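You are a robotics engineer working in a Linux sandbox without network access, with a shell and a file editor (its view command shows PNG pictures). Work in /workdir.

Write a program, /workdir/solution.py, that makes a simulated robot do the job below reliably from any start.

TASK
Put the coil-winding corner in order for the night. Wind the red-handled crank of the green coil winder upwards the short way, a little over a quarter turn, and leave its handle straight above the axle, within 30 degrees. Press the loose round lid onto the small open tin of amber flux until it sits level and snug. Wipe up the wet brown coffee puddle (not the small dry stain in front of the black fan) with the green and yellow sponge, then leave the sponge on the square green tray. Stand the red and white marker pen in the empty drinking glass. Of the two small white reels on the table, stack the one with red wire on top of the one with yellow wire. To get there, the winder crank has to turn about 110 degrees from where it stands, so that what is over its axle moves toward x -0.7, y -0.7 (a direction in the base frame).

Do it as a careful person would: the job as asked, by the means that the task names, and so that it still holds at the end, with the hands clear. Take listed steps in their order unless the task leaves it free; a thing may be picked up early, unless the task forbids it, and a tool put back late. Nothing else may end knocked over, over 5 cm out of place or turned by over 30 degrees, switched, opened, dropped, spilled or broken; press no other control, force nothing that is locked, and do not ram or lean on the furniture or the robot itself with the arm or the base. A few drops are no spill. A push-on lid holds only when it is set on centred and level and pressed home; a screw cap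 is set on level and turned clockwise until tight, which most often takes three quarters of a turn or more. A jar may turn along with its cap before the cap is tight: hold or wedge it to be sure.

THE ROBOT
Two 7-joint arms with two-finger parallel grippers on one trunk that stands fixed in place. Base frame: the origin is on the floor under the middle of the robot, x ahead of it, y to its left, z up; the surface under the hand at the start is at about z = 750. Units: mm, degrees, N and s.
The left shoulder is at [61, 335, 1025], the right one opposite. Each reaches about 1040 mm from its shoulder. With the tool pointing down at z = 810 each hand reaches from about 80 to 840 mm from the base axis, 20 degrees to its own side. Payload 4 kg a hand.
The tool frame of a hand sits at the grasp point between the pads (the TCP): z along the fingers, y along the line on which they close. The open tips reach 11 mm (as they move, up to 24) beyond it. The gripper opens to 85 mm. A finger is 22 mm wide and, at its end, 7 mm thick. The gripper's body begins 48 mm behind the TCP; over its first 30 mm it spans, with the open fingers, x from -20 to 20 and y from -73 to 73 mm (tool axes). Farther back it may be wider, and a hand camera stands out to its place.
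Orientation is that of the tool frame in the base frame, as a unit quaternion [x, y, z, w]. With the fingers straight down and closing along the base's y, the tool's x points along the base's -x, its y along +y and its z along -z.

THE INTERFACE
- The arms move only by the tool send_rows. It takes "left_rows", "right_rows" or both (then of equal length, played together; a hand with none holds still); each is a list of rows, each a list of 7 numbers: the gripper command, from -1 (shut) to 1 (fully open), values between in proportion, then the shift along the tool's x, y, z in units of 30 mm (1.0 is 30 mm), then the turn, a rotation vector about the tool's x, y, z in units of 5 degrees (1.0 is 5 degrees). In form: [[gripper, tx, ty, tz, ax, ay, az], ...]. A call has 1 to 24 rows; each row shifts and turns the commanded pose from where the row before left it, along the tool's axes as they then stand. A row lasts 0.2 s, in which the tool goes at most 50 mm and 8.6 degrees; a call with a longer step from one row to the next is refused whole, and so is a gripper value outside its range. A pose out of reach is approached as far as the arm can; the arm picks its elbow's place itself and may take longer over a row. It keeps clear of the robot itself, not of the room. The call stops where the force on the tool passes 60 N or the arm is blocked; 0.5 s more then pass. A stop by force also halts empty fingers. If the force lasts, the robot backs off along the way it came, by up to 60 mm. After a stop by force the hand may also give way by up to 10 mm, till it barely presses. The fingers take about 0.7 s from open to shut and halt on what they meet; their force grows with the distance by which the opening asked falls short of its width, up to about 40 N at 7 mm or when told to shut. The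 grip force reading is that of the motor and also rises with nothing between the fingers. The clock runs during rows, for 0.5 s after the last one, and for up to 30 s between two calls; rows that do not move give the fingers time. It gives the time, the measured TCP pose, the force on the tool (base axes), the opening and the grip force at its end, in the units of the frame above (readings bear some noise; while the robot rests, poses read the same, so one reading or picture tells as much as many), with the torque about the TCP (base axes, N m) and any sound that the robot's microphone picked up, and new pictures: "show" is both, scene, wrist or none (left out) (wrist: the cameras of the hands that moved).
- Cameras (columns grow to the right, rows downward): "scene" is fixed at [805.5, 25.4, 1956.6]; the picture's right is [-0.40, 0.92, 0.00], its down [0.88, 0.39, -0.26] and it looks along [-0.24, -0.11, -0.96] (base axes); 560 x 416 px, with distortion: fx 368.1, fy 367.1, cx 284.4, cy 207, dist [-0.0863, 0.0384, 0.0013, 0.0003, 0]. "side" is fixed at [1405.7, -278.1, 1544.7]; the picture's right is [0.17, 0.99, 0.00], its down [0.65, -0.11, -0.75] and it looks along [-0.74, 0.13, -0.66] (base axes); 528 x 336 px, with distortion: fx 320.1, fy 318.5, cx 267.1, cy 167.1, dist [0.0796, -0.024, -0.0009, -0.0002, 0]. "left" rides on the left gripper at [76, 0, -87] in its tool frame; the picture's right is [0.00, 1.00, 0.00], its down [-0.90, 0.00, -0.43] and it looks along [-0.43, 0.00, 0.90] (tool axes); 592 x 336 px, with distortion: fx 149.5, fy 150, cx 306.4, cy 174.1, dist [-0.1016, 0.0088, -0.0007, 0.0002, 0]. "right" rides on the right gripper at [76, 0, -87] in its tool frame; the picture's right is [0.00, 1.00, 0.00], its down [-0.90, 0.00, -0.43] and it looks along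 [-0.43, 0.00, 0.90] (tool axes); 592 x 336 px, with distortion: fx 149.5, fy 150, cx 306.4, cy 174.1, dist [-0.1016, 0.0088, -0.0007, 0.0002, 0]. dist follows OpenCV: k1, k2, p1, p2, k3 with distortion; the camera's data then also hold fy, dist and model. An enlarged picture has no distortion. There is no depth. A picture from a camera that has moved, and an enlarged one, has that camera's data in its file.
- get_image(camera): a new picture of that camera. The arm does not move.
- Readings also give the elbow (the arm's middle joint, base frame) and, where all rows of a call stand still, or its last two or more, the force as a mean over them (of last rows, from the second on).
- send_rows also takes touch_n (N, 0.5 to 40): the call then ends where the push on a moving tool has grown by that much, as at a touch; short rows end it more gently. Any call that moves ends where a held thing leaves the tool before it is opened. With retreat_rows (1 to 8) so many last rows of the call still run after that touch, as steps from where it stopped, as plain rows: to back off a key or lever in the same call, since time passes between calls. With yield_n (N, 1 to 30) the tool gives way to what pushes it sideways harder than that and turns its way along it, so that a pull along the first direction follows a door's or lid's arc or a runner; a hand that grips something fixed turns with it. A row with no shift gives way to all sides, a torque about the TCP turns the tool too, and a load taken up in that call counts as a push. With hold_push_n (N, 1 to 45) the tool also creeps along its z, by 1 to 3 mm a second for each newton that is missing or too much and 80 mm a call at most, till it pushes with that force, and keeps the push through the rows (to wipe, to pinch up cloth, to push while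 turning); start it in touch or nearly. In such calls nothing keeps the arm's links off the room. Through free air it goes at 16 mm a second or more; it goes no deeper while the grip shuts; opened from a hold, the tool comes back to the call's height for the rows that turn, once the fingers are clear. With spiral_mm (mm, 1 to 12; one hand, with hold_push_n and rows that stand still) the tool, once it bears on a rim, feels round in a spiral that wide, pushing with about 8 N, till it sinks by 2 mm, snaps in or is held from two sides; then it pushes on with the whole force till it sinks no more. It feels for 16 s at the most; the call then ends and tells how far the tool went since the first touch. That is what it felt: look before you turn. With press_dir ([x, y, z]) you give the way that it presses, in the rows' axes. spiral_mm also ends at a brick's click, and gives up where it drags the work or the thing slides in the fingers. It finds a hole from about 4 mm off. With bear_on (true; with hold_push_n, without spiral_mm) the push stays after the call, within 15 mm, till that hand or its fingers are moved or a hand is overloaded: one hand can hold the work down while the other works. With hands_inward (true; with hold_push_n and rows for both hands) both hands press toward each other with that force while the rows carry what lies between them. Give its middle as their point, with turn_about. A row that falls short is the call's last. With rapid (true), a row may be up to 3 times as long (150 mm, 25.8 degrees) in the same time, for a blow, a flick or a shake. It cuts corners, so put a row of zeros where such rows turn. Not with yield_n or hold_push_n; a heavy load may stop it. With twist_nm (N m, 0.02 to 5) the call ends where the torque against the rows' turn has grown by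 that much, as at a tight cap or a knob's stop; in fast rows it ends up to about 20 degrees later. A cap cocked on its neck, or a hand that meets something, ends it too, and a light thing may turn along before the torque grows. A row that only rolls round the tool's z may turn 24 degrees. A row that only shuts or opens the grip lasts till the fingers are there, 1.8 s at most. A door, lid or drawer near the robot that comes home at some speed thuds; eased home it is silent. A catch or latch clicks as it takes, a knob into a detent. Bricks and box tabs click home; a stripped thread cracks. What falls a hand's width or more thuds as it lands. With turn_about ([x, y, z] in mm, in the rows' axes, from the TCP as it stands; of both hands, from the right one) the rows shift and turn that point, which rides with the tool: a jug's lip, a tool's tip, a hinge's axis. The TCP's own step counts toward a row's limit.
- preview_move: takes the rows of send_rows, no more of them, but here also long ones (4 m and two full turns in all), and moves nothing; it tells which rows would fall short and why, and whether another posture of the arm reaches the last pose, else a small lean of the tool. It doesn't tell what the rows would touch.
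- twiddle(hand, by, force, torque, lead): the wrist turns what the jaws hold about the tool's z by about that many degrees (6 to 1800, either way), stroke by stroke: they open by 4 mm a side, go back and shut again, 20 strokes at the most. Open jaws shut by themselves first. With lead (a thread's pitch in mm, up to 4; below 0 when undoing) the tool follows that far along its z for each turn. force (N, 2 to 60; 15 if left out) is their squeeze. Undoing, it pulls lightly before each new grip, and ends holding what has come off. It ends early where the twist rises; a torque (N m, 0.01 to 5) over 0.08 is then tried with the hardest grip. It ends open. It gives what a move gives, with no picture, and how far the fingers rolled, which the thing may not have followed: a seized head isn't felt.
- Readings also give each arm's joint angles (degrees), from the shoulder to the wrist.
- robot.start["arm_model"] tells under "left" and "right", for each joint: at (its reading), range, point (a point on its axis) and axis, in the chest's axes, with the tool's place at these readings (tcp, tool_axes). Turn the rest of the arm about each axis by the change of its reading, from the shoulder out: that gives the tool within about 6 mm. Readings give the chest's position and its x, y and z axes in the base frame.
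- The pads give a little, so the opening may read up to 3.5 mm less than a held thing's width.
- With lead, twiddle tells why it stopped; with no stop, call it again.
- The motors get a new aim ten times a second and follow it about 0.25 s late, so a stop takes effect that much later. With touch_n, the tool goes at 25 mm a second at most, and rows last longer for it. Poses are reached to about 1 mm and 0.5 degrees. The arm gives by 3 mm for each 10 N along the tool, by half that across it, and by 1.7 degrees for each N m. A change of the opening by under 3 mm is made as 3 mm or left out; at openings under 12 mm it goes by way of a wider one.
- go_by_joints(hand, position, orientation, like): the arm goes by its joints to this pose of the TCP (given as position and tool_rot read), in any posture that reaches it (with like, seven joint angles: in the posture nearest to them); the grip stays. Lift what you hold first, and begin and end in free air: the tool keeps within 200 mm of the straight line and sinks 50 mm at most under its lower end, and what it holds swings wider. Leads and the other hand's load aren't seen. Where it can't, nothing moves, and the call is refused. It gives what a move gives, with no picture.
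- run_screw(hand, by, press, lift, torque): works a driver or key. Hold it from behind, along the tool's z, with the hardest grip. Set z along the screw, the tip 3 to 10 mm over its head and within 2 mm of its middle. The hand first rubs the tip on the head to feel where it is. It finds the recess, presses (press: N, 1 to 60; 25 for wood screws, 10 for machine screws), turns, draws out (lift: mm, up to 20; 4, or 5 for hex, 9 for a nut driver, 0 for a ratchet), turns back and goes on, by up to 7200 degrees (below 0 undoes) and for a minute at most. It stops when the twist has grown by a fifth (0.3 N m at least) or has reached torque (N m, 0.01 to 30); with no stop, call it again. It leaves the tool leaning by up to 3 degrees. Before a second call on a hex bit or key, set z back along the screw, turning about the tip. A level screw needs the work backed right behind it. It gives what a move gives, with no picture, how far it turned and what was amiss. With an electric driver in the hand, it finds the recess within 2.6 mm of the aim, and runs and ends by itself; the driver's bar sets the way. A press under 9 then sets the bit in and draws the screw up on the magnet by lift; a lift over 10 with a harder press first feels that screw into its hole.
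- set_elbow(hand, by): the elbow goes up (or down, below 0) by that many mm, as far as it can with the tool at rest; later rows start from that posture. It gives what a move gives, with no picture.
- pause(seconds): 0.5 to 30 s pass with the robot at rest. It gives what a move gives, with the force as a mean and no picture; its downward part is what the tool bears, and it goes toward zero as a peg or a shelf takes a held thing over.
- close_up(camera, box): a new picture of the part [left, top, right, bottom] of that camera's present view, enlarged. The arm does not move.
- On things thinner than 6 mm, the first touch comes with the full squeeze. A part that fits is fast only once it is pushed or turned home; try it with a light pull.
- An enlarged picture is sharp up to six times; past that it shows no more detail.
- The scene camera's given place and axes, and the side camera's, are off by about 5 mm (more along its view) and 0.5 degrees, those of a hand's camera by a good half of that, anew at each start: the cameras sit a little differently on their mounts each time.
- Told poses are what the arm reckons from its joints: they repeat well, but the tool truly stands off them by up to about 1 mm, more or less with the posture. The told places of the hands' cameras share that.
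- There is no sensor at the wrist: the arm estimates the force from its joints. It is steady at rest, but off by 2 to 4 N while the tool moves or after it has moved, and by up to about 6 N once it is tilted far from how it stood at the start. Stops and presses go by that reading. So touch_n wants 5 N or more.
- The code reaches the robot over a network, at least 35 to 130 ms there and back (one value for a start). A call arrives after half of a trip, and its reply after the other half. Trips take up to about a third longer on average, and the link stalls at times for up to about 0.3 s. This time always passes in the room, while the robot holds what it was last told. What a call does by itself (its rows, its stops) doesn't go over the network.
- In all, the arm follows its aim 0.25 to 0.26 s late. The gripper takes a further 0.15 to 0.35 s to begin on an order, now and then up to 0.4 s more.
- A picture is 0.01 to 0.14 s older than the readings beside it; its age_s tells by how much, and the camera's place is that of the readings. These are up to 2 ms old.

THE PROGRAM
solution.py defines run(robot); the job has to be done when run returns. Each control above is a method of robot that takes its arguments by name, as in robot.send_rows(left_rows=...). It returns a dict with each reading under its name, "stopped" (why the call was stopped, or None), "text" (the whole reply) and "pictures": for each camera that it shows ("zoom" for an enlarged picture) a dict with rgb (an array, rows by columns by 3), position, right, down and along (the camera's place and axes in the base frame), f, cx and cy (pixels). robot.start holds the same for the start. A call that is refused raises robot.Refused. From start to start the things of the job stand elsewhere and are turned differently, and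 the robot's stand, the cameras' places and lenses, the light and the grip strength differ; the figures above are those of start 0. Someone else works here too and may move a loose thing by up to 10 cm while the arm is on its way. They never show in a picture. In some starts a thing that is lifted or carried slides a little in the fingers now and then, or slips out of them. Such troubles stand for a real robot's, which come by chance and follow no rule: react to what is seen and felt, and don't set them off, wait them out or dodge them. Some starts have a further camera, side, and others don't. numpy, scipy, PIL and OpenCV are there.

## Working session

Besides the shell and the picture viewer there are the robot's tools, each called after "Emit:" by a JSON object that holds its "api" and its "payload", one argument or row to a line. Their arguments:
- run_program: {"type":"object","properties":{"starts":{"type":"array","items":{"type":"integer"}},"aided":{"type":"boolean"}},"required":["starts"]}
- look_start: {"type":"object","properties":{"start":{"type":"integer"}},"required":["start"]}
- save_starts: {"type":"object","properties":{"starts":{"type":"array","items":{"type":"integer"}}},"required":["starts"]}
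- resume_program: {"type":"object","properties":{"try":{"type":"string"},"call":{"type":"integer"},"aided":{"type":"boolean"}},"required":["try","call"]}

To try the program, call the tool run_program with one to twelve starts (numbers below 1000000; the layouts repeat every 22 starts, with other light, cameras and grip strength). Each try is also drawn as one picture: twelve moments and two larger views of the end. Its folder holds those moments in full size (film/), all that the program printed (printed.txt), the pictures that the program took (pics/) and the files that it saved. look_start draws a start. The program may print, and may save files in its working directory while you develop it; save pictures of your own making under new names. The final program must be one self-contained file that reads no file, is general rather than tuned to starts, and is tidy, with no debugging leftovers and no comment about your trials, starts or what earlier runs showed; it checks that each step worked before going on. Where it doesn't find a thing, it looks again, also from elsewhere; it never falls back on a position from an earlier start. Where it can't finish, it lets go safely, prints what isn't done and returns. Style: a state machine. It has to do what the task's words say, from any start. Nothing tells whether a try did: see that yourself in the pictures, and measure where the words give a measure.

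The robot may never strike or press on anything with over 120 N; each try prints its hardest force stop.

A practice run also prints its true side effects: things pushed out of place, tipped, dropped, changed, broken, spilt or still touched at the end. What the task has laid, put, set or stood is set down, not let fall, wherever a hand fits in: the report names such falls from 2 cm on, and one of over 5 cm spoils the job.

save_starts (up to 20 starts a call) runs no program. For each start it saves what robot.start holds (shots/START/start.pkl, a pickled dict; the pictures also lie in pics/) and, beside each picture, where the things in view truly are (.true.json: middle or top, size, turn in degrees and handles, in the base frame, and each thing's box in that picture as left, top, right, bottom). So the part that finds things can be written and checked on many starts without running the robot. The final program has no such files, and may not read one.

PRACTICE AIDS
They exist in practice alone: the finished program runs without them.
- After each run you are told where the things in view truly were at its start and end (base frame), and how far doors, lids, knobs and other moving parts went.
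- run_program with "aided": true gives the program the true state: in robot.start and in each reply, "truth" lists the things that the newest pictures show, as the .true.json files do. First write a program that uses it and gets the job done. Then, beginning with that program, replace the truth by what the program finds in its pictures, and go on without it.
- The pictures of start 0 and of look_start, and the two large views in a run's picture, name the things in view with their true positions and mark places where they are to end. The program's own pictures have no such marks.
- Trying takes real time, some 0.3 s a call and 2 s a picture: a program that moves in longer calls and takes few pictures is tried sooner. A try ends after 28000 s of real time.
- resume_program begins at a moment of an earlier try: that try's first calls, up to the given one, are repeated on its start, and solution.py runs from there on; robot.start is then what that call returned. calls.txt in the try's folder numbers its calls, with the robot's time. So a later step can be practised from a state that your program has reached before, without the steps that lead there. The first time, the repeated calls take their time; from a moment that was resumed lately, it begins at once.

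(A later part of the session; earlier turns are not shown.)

```bash
cd /workdir; ls; wc -l src/* dev/*.py; ls runs
```

```text
dev
pics
runs
shots
solution.py
src
start0
view
   15 src/00_head.py
  109 src/10_geometry.py
   86 src/20_arm.py
  254 src/25_hand.py
  182 src/30_things.py
  312 src/40_plans.py
  323 src/60_job.py
    8 dev/build.py
   22 dev/common.py
    9 dev/data.py
    9 dev/js.py
   71 dev/kin.py
   31 dev/lay.py
   24 dev/rect.py
  122 dev/stub.py
   17 dev/t_plan.py
   33 dev/truth.py
   75 dev/xp.py
   26 dev/xp2.py
    7 dev/zs.py
 1735 total
003_start0
004_start20
005_start6
006_start6
007_start9
008_start0
009_start1
009_start12
009_start16
009_start2
009_start5
009_start8
010_start14
010_start15
010_start17
010_start18
010_start21
010_start30
010_start34
010_start38
```

```bash
cd /workdir; cat src/00_head.py src/10_geometry.py src/20_arm.py
```

```text
"""Puts the coil-winding corner in order: crank up, lid on, puddle wiped, pen in the glass, reels stacked."""
from collections import namedtuple
from dataclasses import dataclass, replace
from enum import Enum, auto
from functools import cached_property
from itertools import combinations, product

import cv2
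import numpy as np
from scipy import ndimage, optimize
from scipy.spatial.transform import Rotation

# Lengths are in mm, angles in degrees, forces in N; places are in the base frame.
TABLE = 750.0
UP = np.array([0.0, 0.0, 1.0])


# ---------------------------------------------------------------- geometry

Pose = namedtuple("Pose", "p R")
POINTING_DOWN = np.diag([-1.0, 1.0, -1.0])


def wrap(angle):
    return (angle + 180.0) % 360.0 - 180.0


def heading(vector):
    return np.degrees(np.arctan2(vector[..., 1], vector[..., 0]))


def level(angle):
    """The level unit vector with this heading."""
    angle = np.radians(angle)
    return np.stack([np.cos(angle), np.sin(angle), np.zeros_like(angle)], -1)


def at_height(place, z):
    return np.array([place[0], place[1], z], float)


def apart(a, b):
    """Distance over the table."""
    return float(np.hypot(a[0] - b[0], a[1] - b[1]))


def turn(axis, angle):
    """Rotation matrices about the x, y or z axis (0, 1, 2), for any array of angles."""
    angle = np.radians(angle)
    i, j = (axis + 1) % 3, (axis + 2) % 3
    matrix = np.zeros(np.shape(angle) + (3, 3))
    matrix[..., axis, axis] = 1.0
    matrix[..., i, i] = matrix[..., j, j] = np.cos(angle)
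    matrix[..., j, i] = np.sin(angle)
    matrix[..., i, j] = -np.sin(angle)
    return matrix


def attitude(yaw, pitch=0.0, roll=0.0):
    """Tool attitude. The camera is on the side away from `yaw`; `pitch` points the fingers toward `yaw`."""
    return turn(2, yaw) @ turn(0, roll) @ turn(1, -np.asarray(pitch, float)) @ POINTING_DOWN


def lean_and_spin(R):
    """Splits an attitude into its lean from straight down (a rotation vector) and its spin."""
    x, y, z = R[:, 2]
    side = np.hypot(x, y)
    lean = np.array([y, -x, 0.0]) * (np.arctan2(side, -z) / max(side, 1e-9))
    upright = Rotation.from_rotvec(-lean).as_matrix() @ R @ POINTING_DOWN
    return lean, heading(upright[:, 0])


def angle_between(a, b):
    return np.degrees(Rotation.from_matrix(a.T @ b).magnitude())


def shifted(pose, by):
    return Pose(pose.p + by, pose.R)


def drawn_back(pose, by):
    return shifted(pose, -by * pose.R[:, 2])


def between(start, goal, step, twist, extra_spin=0.0):
    """Poses on the straight way to `goal`, at most `step` mm and `twist` degrees apart."""
    (lean, spin), (goal_lean, goal_spin) = lean_and_spin(start.R), lean_and_spin(goal.R)
    spin_by = wrap(goal_spin - spin) + extra_spin
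    swing = abs(spin_by) + np.degrees(np.linalg.norm(goal_lean - lean))
    count = int(np.ceil(max(np.linalg.norm(goal.p - start.p) / step, swing / twist) - 1e-6))
    return [Pose(start.p + k * (goal.p - start.p),
                 Rotation.from_rotvec(lean + k * (goal_lean - lean)).as_matrix() @ attitude(spin + k * spin_by))
            for k in np.linspace(0, 1, count + 1)[1:]]


def through(corners, step, twist):
    """Closely spaced poses from the first corner on, through all the others."""
    return [pose for a, b in zip(corners, corners[1:]) for pose in between(a, b, step, twist)]


def placed(pose, points):
    """Points given in the frame of a pose (or of n poses), in the frame around it."""
    return pose.p[..., None, :] + points @ pose.R.swapaxes(-1, -2)


def chained(a, b):
    return Pose(a.p + (a.R @ b.p[..., None])[..., 0], a.R @ b.R)


def inverted(pose):
    R = pose.R.swapaxes(-1, -2)
    return Pose(-(R @ pose.p[..., None])[..., 0], R)


def stacked(poses):
    return Pose(np.array([pose.p for pose in poses]), np.array([pose.R for pose in poses]))


def among(poses, index):
    return Pose(poses.p[index], poses.R[index])


def standing(place, yaw=0.0, z=TABLE):
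    return Pose(at_height(place, z), turn(2, yaw))


# ---------------------------------------------------------------- the arms

class Linkage:
    """Closed-form kinematics of one arm, near enough to judge reach and to name a posture."""

    SWIVELS = np.arange(-75.0, 76.0, 15.0)

    def __init__(self, model, chest):
        axes = np.array(model["axis"], float)
        points = np.vstack([model["point"], model["tcp"]]).astype(float)
        tool = np.array(model["tool_axes"], float).T
        for j, angle in enumerate(model["at"]):
            back = Rotation.from_rotvec(-np.radians(angle) * axes[j] / np.linalg.norm(axes[j])).as_matrix()
            axes[j + 1:] = axes[j + 1:] @ back.T
            points[j + 1:] = (points[j + 1:] - points[j]) @ back.T + points[j]
            tool = back @ tool
        self.signs = np.sign(axes.sum(1))
        self.tool = tool
        self.shoulder = np.array(chest) + points[1]
        self.upper, self.fore, self.hand = np.diff(points[[1, 3, 5, 7], 2])
        self.low, self.high = np.array(model["range"], float).T

    def postures(self, p, R):
        """For poses (n): joint angles (n, k, 7) of k ways to hold elbow and wrist, and their strain (n, k)."""
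        reach = p - self.hand * R[:, :, 2] - self.shoulder
        span = np.linalg.norm(reach, axis=1)
        line = reach / span[:, None]
        cos_elbow = (span ** 2 - self.upper ** 2 - self.fore ** 2) / (2 * self.upper * self.fore)
        bend = np.arccos(np.clip(cos_elbow, -1, 1))
        rise = np.arctan2(self.fore * np.sin(bend), self.upper + self.fore * np.cos(bend))[:, None, None]
        side = np.cross(UP, line)
        side /= np.linalg.norm(side, axis=1, keepdims=True) + 1e-9
        swivel = np.radians(self.SWIVELS)[None, :, None]
        out = np.cos(swivel) * np.cross(line, side)[:, None] + np.sin(swivel) * side[:, None]
        upper = np.cos(rise) * line[:, None] + np.sin(rise) * out
        hinge = np.cross(out, line[:, None])
        upper_frame = np.stack([np.cross(hinge, upper), hinge, upper], -1)
        q4 = np.broadcast_to(np.degrees(bend)[:, None], upper.shape[:2])
        wrist_frame = (upper_frame @ turn(1, q4)).swapaxes(-1, -2) @ (R @ self.tool.T)[:, None]
        q = np.stack([*self._zyz(upper_frame), q4, *self._zyz(wrist_frame)], -1)
        flipped = q * [1, 1, 1, 1, 1, -1, 1] + [0, 0, 0, 0, 180, 0, 180]
        q = wrap(np.concatenate([q, flipped], 1) * self.signs)
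        room = np.minimum(q - self.low, self.high - q)
        elbow_height = np.tile(self.upper * upper[..., 2], 2)
        strain = (np.clip(1 - room / [35, 25, 35, 22, 35, 20, 35], 0, 1) ** 2).sum(-1) * 3
        strain += np.clip(1 - np.abs(q[..., 5]) / 30, 0, 1) * 2 + (np.tile(self.SWIVELS, 2) / 60) ** 2
        strain += np.clip(1 - elbow_height / 120, 0, 2)
        # With the upper arm upright, the shoulder may turn over into a posture that cannot reach far.
        slope = 90 - np.degrees(np.arcsin(line[:, 2]) + rise[:, 0, 0])
        strain += 3 * np.clip(1 - slope[:, None] / 12, 0, 3) ** 2
        strain[(room < [8, 6, 8, 5, 8, 4, 8]).any(-1) | (elbow_height < 0)] = np.inf
        return q, strain

    @staticmethod
    def _zyz(M):
        return (heading(M[..., 2]), np.degrees(np.arccos(np.clip(M[..., 2, 2], -1, 1))),
                np.degrees(np.arctan2(M[..., 2, 1], -M[..., 2, 0])))

    def tool_pose(self, joints):
        q = joints * self.signs
        upper = turn(2, q[0]) @ turn(1, q[1]) @ turn(2, q[2])
        fore = upper @ turn(1, q[3])
        hand = fore @ turn(2, q[4]) @ turn(1, q[5]) @ turn(2, q[6])
        reach = self.upper * upper[:, 2] + self.fore * fore[:, 2] + self.hand * hand[:, 2]
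        return Pose(self.shoulder + reach, hand @ self.tool)

    def posture_like(self, pose, joints):
        """The posture for a pose that is most like these joint angles, or None if it is out of reach."""
        (q,), (strain,) = self.postures(*stacked([pose]))
        unlike = np.abs(q - joints).max(1) + 10 * strain
        return q[unlike.argmin()] if np.isfinite(unlike.min()) else None

    def best_postures(self, stations):
        """The easiest way to pass through a series of poses, each given for n plans, without changing posture.

        Returns the joint angles at the first pose (n, 7) and the strain (n), which is infinite if out of reach.
        """
        ways = [self.postures(*station) for station in stations]
        strain = np.max([way[1] for way in ways], 0)
        for (before, _), (after, _) in zip(ways, ways[1:]):
            strain[np.abs(after - before).max(-1) > 90] = np.inf
        pick = strain.argmin(1)
        each = np.arange(len(pick))
        return ways[0][0][each, pick], strain[each, pick]
```

```bash
cd /workdir; cat src/25_hand.py src/30_things.py
```

```text
class Setback(Exception):
    """A step did not work out."""


class Slipped(Setback):
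    """What the hand carried has left it."""


class Link:
    """The robot, and the last readings that it sent."""

    def __init__(self, robot):
        self.robot = robot
        self.readings = robot.start

    def call(self, control, **arguments):
        try:
            reply = getattr(self.robot, control)(**arguments)
        except self.robot.Refused as refusal:
            raise Setback(f"{control} was refused: {refusal}") from refusal
        if "left_position" in reply:
            self.readings = reply
        return reply


def fingertip(opening):
    """How far the fingertips reach beyond the TCP: they swing forward as they close."""
    return 10.4 + 57.15 * (np.sqrt(1 - (0.648 - (85 - opening) / 114.3) ** 2) - 0.7616)


PAD_BALLS = 18
SWING_HEIGHT = 1100.0


def hand_balls(opening):
    """The hand and wrist as balls (x, y, z, radius) in the tool frame; the pads come first."""
    tip, half = fingertip(opening), opening / 2
    knuckle = np.array([48 + opening / 13, -64 - opening / 3.5])
    joint = np.array([half + 18, tip - 48])
    pad = [(x, half + 3.5, tip - 4, 4) for x in (-7, 0, 7)]
    pad += [(x, half + 6.5, tip - back, 7) for x in (-4.5, 4.5) for back in (13, 23, 33)]
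    link = [(0, *(joint + k * (knuckle - joint)), 14) for k in (0, 0.33, 0.66, 1)]
    link += [(x, half + 2, tip - 45, 8) for x in (-12, 12)]
    link += [(0, 22, -68, 21), (0, 12, -92, 30), (58, 24, -155, 25)]
    mirror = np.array([1, -1, 1, 1])
    body = [(0, 0, -68, 21), (-40, 0, -94, 20), (-40, 0, -112, 20), (81, 0, -98, 23), (55, 0, -114, 14)]
    body += [(0, 0, z, 40) for z in range(-120, -290, -27)] + [(0, 0, -310, 52)]
    return np.vstack([pad, pad * mirror, link, link * mirror, body])


@dataclass
class Load:
    """What a hand carries, and the pose that it has in the tool frame."""
    name: str
    pose: Pose


class Hand:
    """One arm with its gripper."""

    def __init__(self, link, side):
        start = link.robot.start
        self.link, self.side = link, side
        self.linkage = Linkage(start["arm_model"][side], start["chest position"])
        self.opening = self.width
        self.load = None
        self.heard = ""

    def reading(self, name):
        return np.array(self.link.readings[f"{self.side}_{name}"], float)

    @property
    def pose(self):
        return Pose(self.reading("position"), Rotation.from_quat(self.reading("tool_rot")).as_matrix())

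    @property
    def joints(self):
        return self.reading("joint angles")

    @property
    def width(self):
        return float(self.reading("grip_width"))

    def is_at(self, pose, within):
        return np.linalg.norm(self.pose.p - pose.p) < within and angle_between(self.pose.R, pose.R) < 0.6 * within

    def rows(self, poses):
        grip = float(np.clip(self.opening / 42.5 - 1, -1, 1))
        here, rows = self.pose, []
        for pose in poses:
            shift = here.R.T @ (pose.p - here.p) / 30
            twist = Rotation.from_matrix(here.R.T @ pose.R).as_rotvec(degrees=True) / 5
            rows.append([grip, *shift.tolist(), *twist.tolist()])
            here = pose
        return rows

    def path(self, goals, step):
        return through([self.pose, *goals], step, 7.0)

    def play(self, poses, **options):
        """Goes through closely spaced poses. Returns whether the move was stopped on its way."""
        rows, self.heard = self.rows(poses), ""
        for first in range(0, len(rows), 24):
            reply = self.link.call("send_rows", **{f"{self.side}_rows": rows[first:first + 24]}, **options)
            self.heard += reply["text"].partition("heard:")[2].partition("\n")[0]
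            self.check_load()
            if reply["stopped"]:
                return True
        return False

    def check_load(self):
        if self.load and not KINDS[self.load.name].held_at(self.width, self.reading("finger_force")):
            name, self.load = self.load.name, None
            raise Slipped(f"the {name} slipped out of the fingers")

    def move(self, *goals, step=25.0, within=2.5):
        """Goes through free air, and makes up for what it falls short by."""
        for _ in range(3):
            if len(goals) == 1 and self.is_at(goals[0], within):
                return
            if self.play(self.path(goals, step)):
                raise Setback(f"the {self.side} hand met something")
            goals = goals[-1:]
        if not self.is_at(goals[0], 8.0):
            raise Setback(f"the {self.side} hand fell short")

    def feel(self, *goals, force=7.0, step=4.0):
        """Goes slowly until it arrives or touches something. Returns whether it touched."""
        return self.play(self.path(goals, step), touch_n=force)

    def set_opening(self, opening):
        self.opening = opening
        for _ in range(2):
            if not self.play([self.pose]):
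                break

    def reaches(self, poses):
        """Whether the robot says that the arm can follow these closely spaced poses."""
        if not poses:
            return True
        keep = np.unique(np.linspace(0, len(poses) - 1, 24).round().astype(int))
        rows = self.rows([poses[i] for i in keep])
        return "fall short" not in self.link.call("preview_move", **{f"{self.side}_rows": rows})["text"]

    def follows(self, poses):
        """Whether the arm can follow these poses from its present posture, well inside its joints' ranges."""
        q, strain = self.linkage.postures(*stacked([self.pose] + poses))
        unlike = np.abs(q[0] - self.joints)[:, 3:].max(-1)
        alive = unlike < unlike.min() + 15
        for before, after, easy in zip(q, q[1:], strain[1:] < 6):
            alive = (np.abs(before[alive][:, None] - after).max(-1) < 50).any(0) & easy
        return bool(alive.any())

    def raised(self, pose, height):
        """This pose brought up to a height, and drawn toward the shoulder as far as the arm needs for that."""
        p = at_height(pose.p, max(pose.p[2], height))
        x, y, z = p - self.linkage.hand * pose.R[:, 2] - self.linkage.shoulder
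        out, longest = np.hypot(x, y), self.linkage.upper + self.linkage.fore - 15
        if p[2] > pose.p[2]:
            p -= np.array([x, y, 0]) / out * max(0, out - np.sqrt(max(longest ** 2 - z ** 2, 0)))
        return Pose(p, pose.R)

    def travel(self, way, posture, room):
        """Goes to the first pose of `way`, arriving in a posture that can go on along it."""
        route = self.route(way, posture, room)
        if route is None:
            self.change_posture(way[0], posture, room)
            route = self.route(way, posture, room)
        if route is None:
            raise Setback(f"there is no clear way for the {self.side} hand")
        if self.play(route):
            raise Setback(f"the {self.side} hand met something")
        self.move(way[0])

    def route(self, way, posture, room):
        """A route to the first pose of `way` that is clear and within reach, or None.

        It stays as low as it can, so that a thing that slips does not fall far.
        """
        here, goal, step = self.pose, way[0], 28.0 if self.load else 42.0
        if self.joints[1] < 0:
            return None
        onward = through(way, step, 7.5)
        for height in (0, 900, 1000):
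            up, over = self.raised(here, height), self.raised(goal, height)
            for crossing in self.crossings(up, over, posture):
                corners = [here, *self.lifted_clear([up] + through([up, *crossing, over], step / 1.5, 7.0), room), goal]
                poses = through(corners, step, 7.5)
                if self.is_clear(corners, room) and self.follows(poses + onward) and self.reaches(poses + onward):
                    return poses
        return None

    def lifted_clear(self, poses, room):
        """These poses, each raised as little as takes it well over all that is in the way."""
        p, R = stacked(poses)
        lifts = np.arange(0.0, 330.0, 15.0)
        gaps = room.travel_gap(Pose(p + lifts[:, None, None] * UP, R), self.width, self.load)
        wanted = np.minimum(self.gap_by_ends(p, gaps[:, [0, -1]].min(0)), 20 if self.load else 32)
        needed = np.where(gaps < wanted - 1, lifts[:, None] + 15, 0).max(0)
        steps = np.abs(np.arange(len(p)) - np.arange(len(p))[:, None])
        heights = (np.where(needed > 0, p[:, 2] + needed, 0) - 18 * np.maximum(steps - 1, 0)).max(1)
        return [self.raised(pose, height) for pose, height in zip(poses, heights)]

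    @staticmethod
    def gap_by_ends(places, end_gaps):
        """The gap that a route can be asked to keep, which may narrow toward its ends to theirs."""
        return (end_gaps + 0.15 * np.linalg.norm(places[:, None, :2] - places[[0, -1], :2], axis=-1)).min(1)

    def crossings(self, start, goal, posture):
        """Poses to pass between two others: none, those of a spin the long way round, or those of an even
        change of all joints."""
        yield []
        spin = wrap(lean_and_spin(goal.R)[1] - lean_and_spin(start.R)[1])
        yield between(start, goal, 1000.0, 60.0, -np.copysign(360.0, spin))[:-1]
        first, last = self.linkage.posture_like(start, self.joints), self.linkage.posture_like(goal, posture)
        if first is not None and last is not None:
            count = int(np.abs(last - first).max() / 6) + 2
            yield [self.linkage.tool_pose(joints) for joints in np.linspace(first, last, count)[1:-1]]

    def is_clear(self, corners, room):
        poses = stacked(corners[:1] + through(corners, 12.0, 4.0))
        gaps = room.travel_gap(poses, self.width, self.load)
        return bool((gaps > np.minimum(0.5 * self.gap_by_ends(poses.p, gaps[[0, -1]].clip(None, 14)), 12) - 2).all())

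    def change_posture(self, goal, posture, room):
        """Goes by the joints, high over the table, to a place above `goal` and a posture like this one."""
        corners = [self.pose, self.raised(self.pose, SWING_HEIGHT)]
        if not self.is_clear(corners, room):
            raise Setback(f"the {self.side} hand has no room to rise")
        self.play(through(corners, 30.0, 7.5))
        if self.pose.p[2] < SWING_HEIGHT - 60:
            raise Setback(f"the {self.side} hand cannot rise")
        lean, spin = lean_and_spin(goal.R)
        for share in (1.0, 0.7, 0.4, 0.0):
            R = Rotation.from_rotvec(share * lean).as_matrix() @ attitude(spin)
            over = self.raised(Pose(goal.p, R), SWING_HEIGHT)
            like = self.linkage.posture_like(over, posture)
            if like is not None and np.abs(like - posture).max() < 120:
                self.link.call("go_by_joints", hand=self.side, position=over.p.tolist(), like=like.tolist(),
                               orientation=Rotation.from_matrix(over.R).as_quat().tolist())
                self.check_load()
                return

    def effort(self, postures, start=None):
        """The cost of changing to these postures; bending the wrist over to its other side counts extra."""
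        start = self.joints if start is None else start
        return np.abs(postures - start).max(-1) / 200 + 1.5 * (postures[..., 5] * start[5] < 0)

    def easiest(self, poses):
        """For each of n poses, the posture for it and the cost of getting there."""
        q, strain = self.linkage.best_postures([poses])
        return q, strain + self.effort(q)


# ---------------------------------------------------------------- the things and the room between them

Solid = namedtuple("Solid", "centre R half round")
Grip = namedtuple("Grip", "pose cost")


def block(low, high):
    low, high = np.array(low, float), np.array(high, float)
    return Solid((low + high) / 2, np.eye(3), (high - low) / 2, False)


def drum(centre, radius, length, axis=2):
    return Solid(np.array(centre, float), np.roll(np.eye(3), axis + 1, 0), np.array([radius, radius, length / 2]), True)


def solid_at(pose, solid):
    return solid._replace(centre=pose.p + pose.R @ solid.centre, R=pose.R @ solid.R)


def solid_distance(solid, points):
    local = np.abs((points - solid.centre) @ solid.R)
    if solid.round:
        over = np.stack([np.hypot(local[..., 0], local[..., 1]), local[..., 2]], -1) - solid.half[1:]
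    else:
        over = local - solid.half
    return np.linalg.norm(np.maximum(over, 0), axis=-1) + np.minimum(over.max(-1), 0)


def solid_points(solid):
    """Points on the edges of a solid, at most some 20 mm apart."""
    x, y, z = (np.linspace(-half, half, int(half / 10) + 2) for half in solid.half)
    if solid.round:
        ring = solid.half[0] * level(np.linspace(0, 360, int(solid.half[0] / 3) + 4, endpoint=False))
        local = (ring + z[:, None, None] * UP).reshape(-1, 3)
    else:
        local = np.stack(np.meshgrid(x, y, z), -1).reshape(-1, 3)
        local = local[(np.abs(local) > solid.half - 0.01).sum(1) >= 2]
    return solid.centre + local @ solid.R.T


def grip_at(point, R, width, past, cost):
    """The tool's pose when the fingers, shut to `width`, reach `past` mm beyond `point`."""
    return Grip(Pose(np.array(point) + R[:, 2] * (past - fingertip(width)), R), cost)


def low_grip(point, R, width, lowest, cost):
    """A grip that reaches as far past `point` as keeps the fingers' lowest corner at the height `lowest`."""
    droop = 11 * abs(R[2, 0]) + (width / 2 + 9) * abs(R[2, 1])
    return grip_at(point, R, width, (point[2] - droop - lowest) / -R[2, 2], cost)


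@dataclass
class Kind:
    """A thing's shape, in a frame at the middle of its foot, and how it is held."""
    solids: list
    width: float = 0.0
    opening: float = 0.0
    squeeze: float = 0.0
    release: float = 0.0
    alike: tuple = tuple(range(0, 360, 15))
    grips: tuple = ()

    @cached_property
    def height(self):
        return self.points[:, 2].max()

    @cached_property
    def points(self):
        return np.vstack([solid_points(solid) for solid in self.solids])

    def held_at(self, width, force):
        return self.width - 9 < width < self.width + 6 and force > 2


AXLE_HEIGHT, CRANK_RADIUS, HANDLE_OUT = 95.0, 53.0, 70.0
GLASS_FLOOR, TRAY_FLOOR, PEN_LENGTH, PEN_RADIUS = 12.0, 2.0, 135.0, 9.0

REEL = Kind([drum((0, 0, 18), 29, 36)], 58, 72, 44, 72, tuple(range(0, 360, 10)), tuple(
    grip_at((0, 0, 35), attitude(0, pitch), 58, past, (pitch / 35) ** 2 + (24 - past) / 14)
    for pitch in range(-70, 51, 10) for past in (24, 11) if past == 24 or abs(pitch) >= 30))
KINDS = {
    # The winder's frame lies under its axle: x along the base plate, y along the axle toward the crank.
    "winder": Kind([block((-45, -40, 0), (150, 40, 11)), block((-29, -26, 0), (39, 26, 127)),
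                    drum((0, -49, AXLE_HEIGHT), 28, 4, 1), drum((0, -93, AXLE_HEIGHT), 28, 4, 1),
                    drum((0, -31, AXLE_HEIGHT), 10, 146, 1),
                    drum((120, -75, 62), 31, 58, 1), drum((120, -70, 62), 11, 88, 1),
                    block((110, -40, 0), (130, -30, 72)), drum((60, -70, 97), 5, 120, 0)], alike=(0,)),
    "lid": Kind([drum((0, 0, 4.5), 29, 9)], 58, 74, 44, 74, grips=tuple(
        low_grip((0, 0, 6), attitude(0, pitch), 58, 1.2, (pitch / 8) ** 2) for pitch in (0, 8, -8, 16, -16))),
    "tin": Kind([drum((0, 0, 11), 27, 22)]),
    "sponge": Kind([block((-45, -30, 0), (45, 30, 32))], 46, 80, 44, 72, (0, 180), tuple(
        low_grip((x, 0, 22), attitude(0, pitch), 46, 11, (pitch / 18) ** 2 + (x / 12) ** 2)
        for pitch in (0, 12, -12, 24, -24) for x in (0, -16, 16))),
    "tray": Kind([block((-50, -50, 0), (50, 50, 20))], alike=(0, 90, 180, 270)),
    # The pen is held near its -x end, so that its +x end goes into the glass.
    "pen": Kind([drum((0, 0, PEN_RADIUS), PEN_RADIUS, PEN_LENGTH, 0)], 17, 36, 0, 50, (0, 180), tuple(
        low_grip((-44, 0, PEN_RADIUS), attitude(yaw, pitch, roll), 17, 1.2, (pitch / 45) ** 2 + (roll / 7) ** 2)
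        for yaw in (0, 180) for pitch in range(-45, 46, 15) for roll in (0, 7, -7, 14, -14, 20, -20))),
    "glass": Kind([drum((0, 0, 46), 40, 92)]),
    "red reel": REEL,
    "yellow reel": REEL,
}


def handle_place(crank):
    """The middle of the crank's handle in the winder's frame; `crank` is its angle from straight up toward +x."""
    angle = np.radians(crank)
    return np.array([CRANK_RADIUS * np.sin(angle), HANDLE_OUT, AXLE_HEIGHT + CRANK_RADIUS * np.cos(angle)])


def crank_angle(winder, handle):
    x, _, z = (handle - winder.p) @ winder.R
    return np.degrees(np.arctan2(x, z - AXLE_HEIGHT))


def crank_solids(crank):
    about_axle = Pose(AXLE_HEIGHT * UP, turn(1, crank))
    return [solid_at(about_axle, block((-8, 33, -8), (8, 41, CRANK_RADIUS + 8))),
            drum(handle_place(crank), 9, 58, 1)]


class Room:
    """What the hands have to keep clear of: some solids, the clutter on the bench, and the table."""

    def __init__(self, solids, clutter):
        self.solids, self.clutter = solids, clutter

    def distance(self, points):
        nearest = self.clutter.distance(points)
        low, high = points.reshape(-1, 3).min(0), points.reshape(-1, 3).max(0)
        for solid in self.solids:
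            if np.linalg.norm(solid.centre - np.clip(solid.centre, low, high)) < np.linalg.norm(solid.half) + 80:
                nearest = np.minimum(nearest, solid_distance(solid, points))
        return nearest

    def hand_gap(self, poses, opening):
        """For each tool pose, the smallest gap around the hand. Only the pads may come close to the table."""
        balls = hand_balls(opening)
        points = placed(poses, balls[:, :3])
        gaps = self.distance(points)
        gaps[..., PAD_BALLS:] = np.minimum(gaps[..., PAD_BALLS:], points[..., PAD_BALLS:, 2] - TABLE)
        return (gaps - balls[:, 3]).min(-1)

    def load_gap(self, poses, load):
        return self.distance(placed(chained(poses, load.pose), KINDS[load.name].points)).min(-1)

    def travel_gap(self, poses, opening, load):
        """The smallest gap around hand and load, the table included."""
        gaps = np.minimum(self.hand_gap(poses, opening), poses.p[..., 2] - 18 - TABLE)
        if load:
            lowest = placed(chained(poses, load.pose), KINDS[load.name].points)[..., 2].min(-1)
            gaps = np.minimum(gaps, np.minimum(self.load_gap(poses, load), lowest + 5 - TABLE))
        return gaps


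class Bench:
    """What is known about where the things are."""

    def __init__(self, shoulders):
        self.poses = {}
        self.last_seen = {}
        self.crank = None
        self.wet = np.zeros((0, 3))
        self.clutter = None
        self.arm_bases = [drum(at_height(shoulder, 900), 60, 360) for shoulder in shoulders]

    def solids(self, name):
        own = KINDS[name].solids + (crank_solids(self.crank) if name == "winder" else [])
        return [solid_at(self.poses[name], solid) for solid in own]

    def landmarks(self, name):
        """The points of a thing that a camera should see."""
        if name == "winder":
            return solid_points(self.solids(name)[-1])
        points = placed(self.poses[name], KINDS[name].points)
        return points[points[:, 2] > points[:, 2].max() - 8]

    def room(self, *without):
        solids = [solid for name in self.poses if name not in without for solid in self.solids(name)]
        return Room(solids + self.arm_bases, self.clutter)
```

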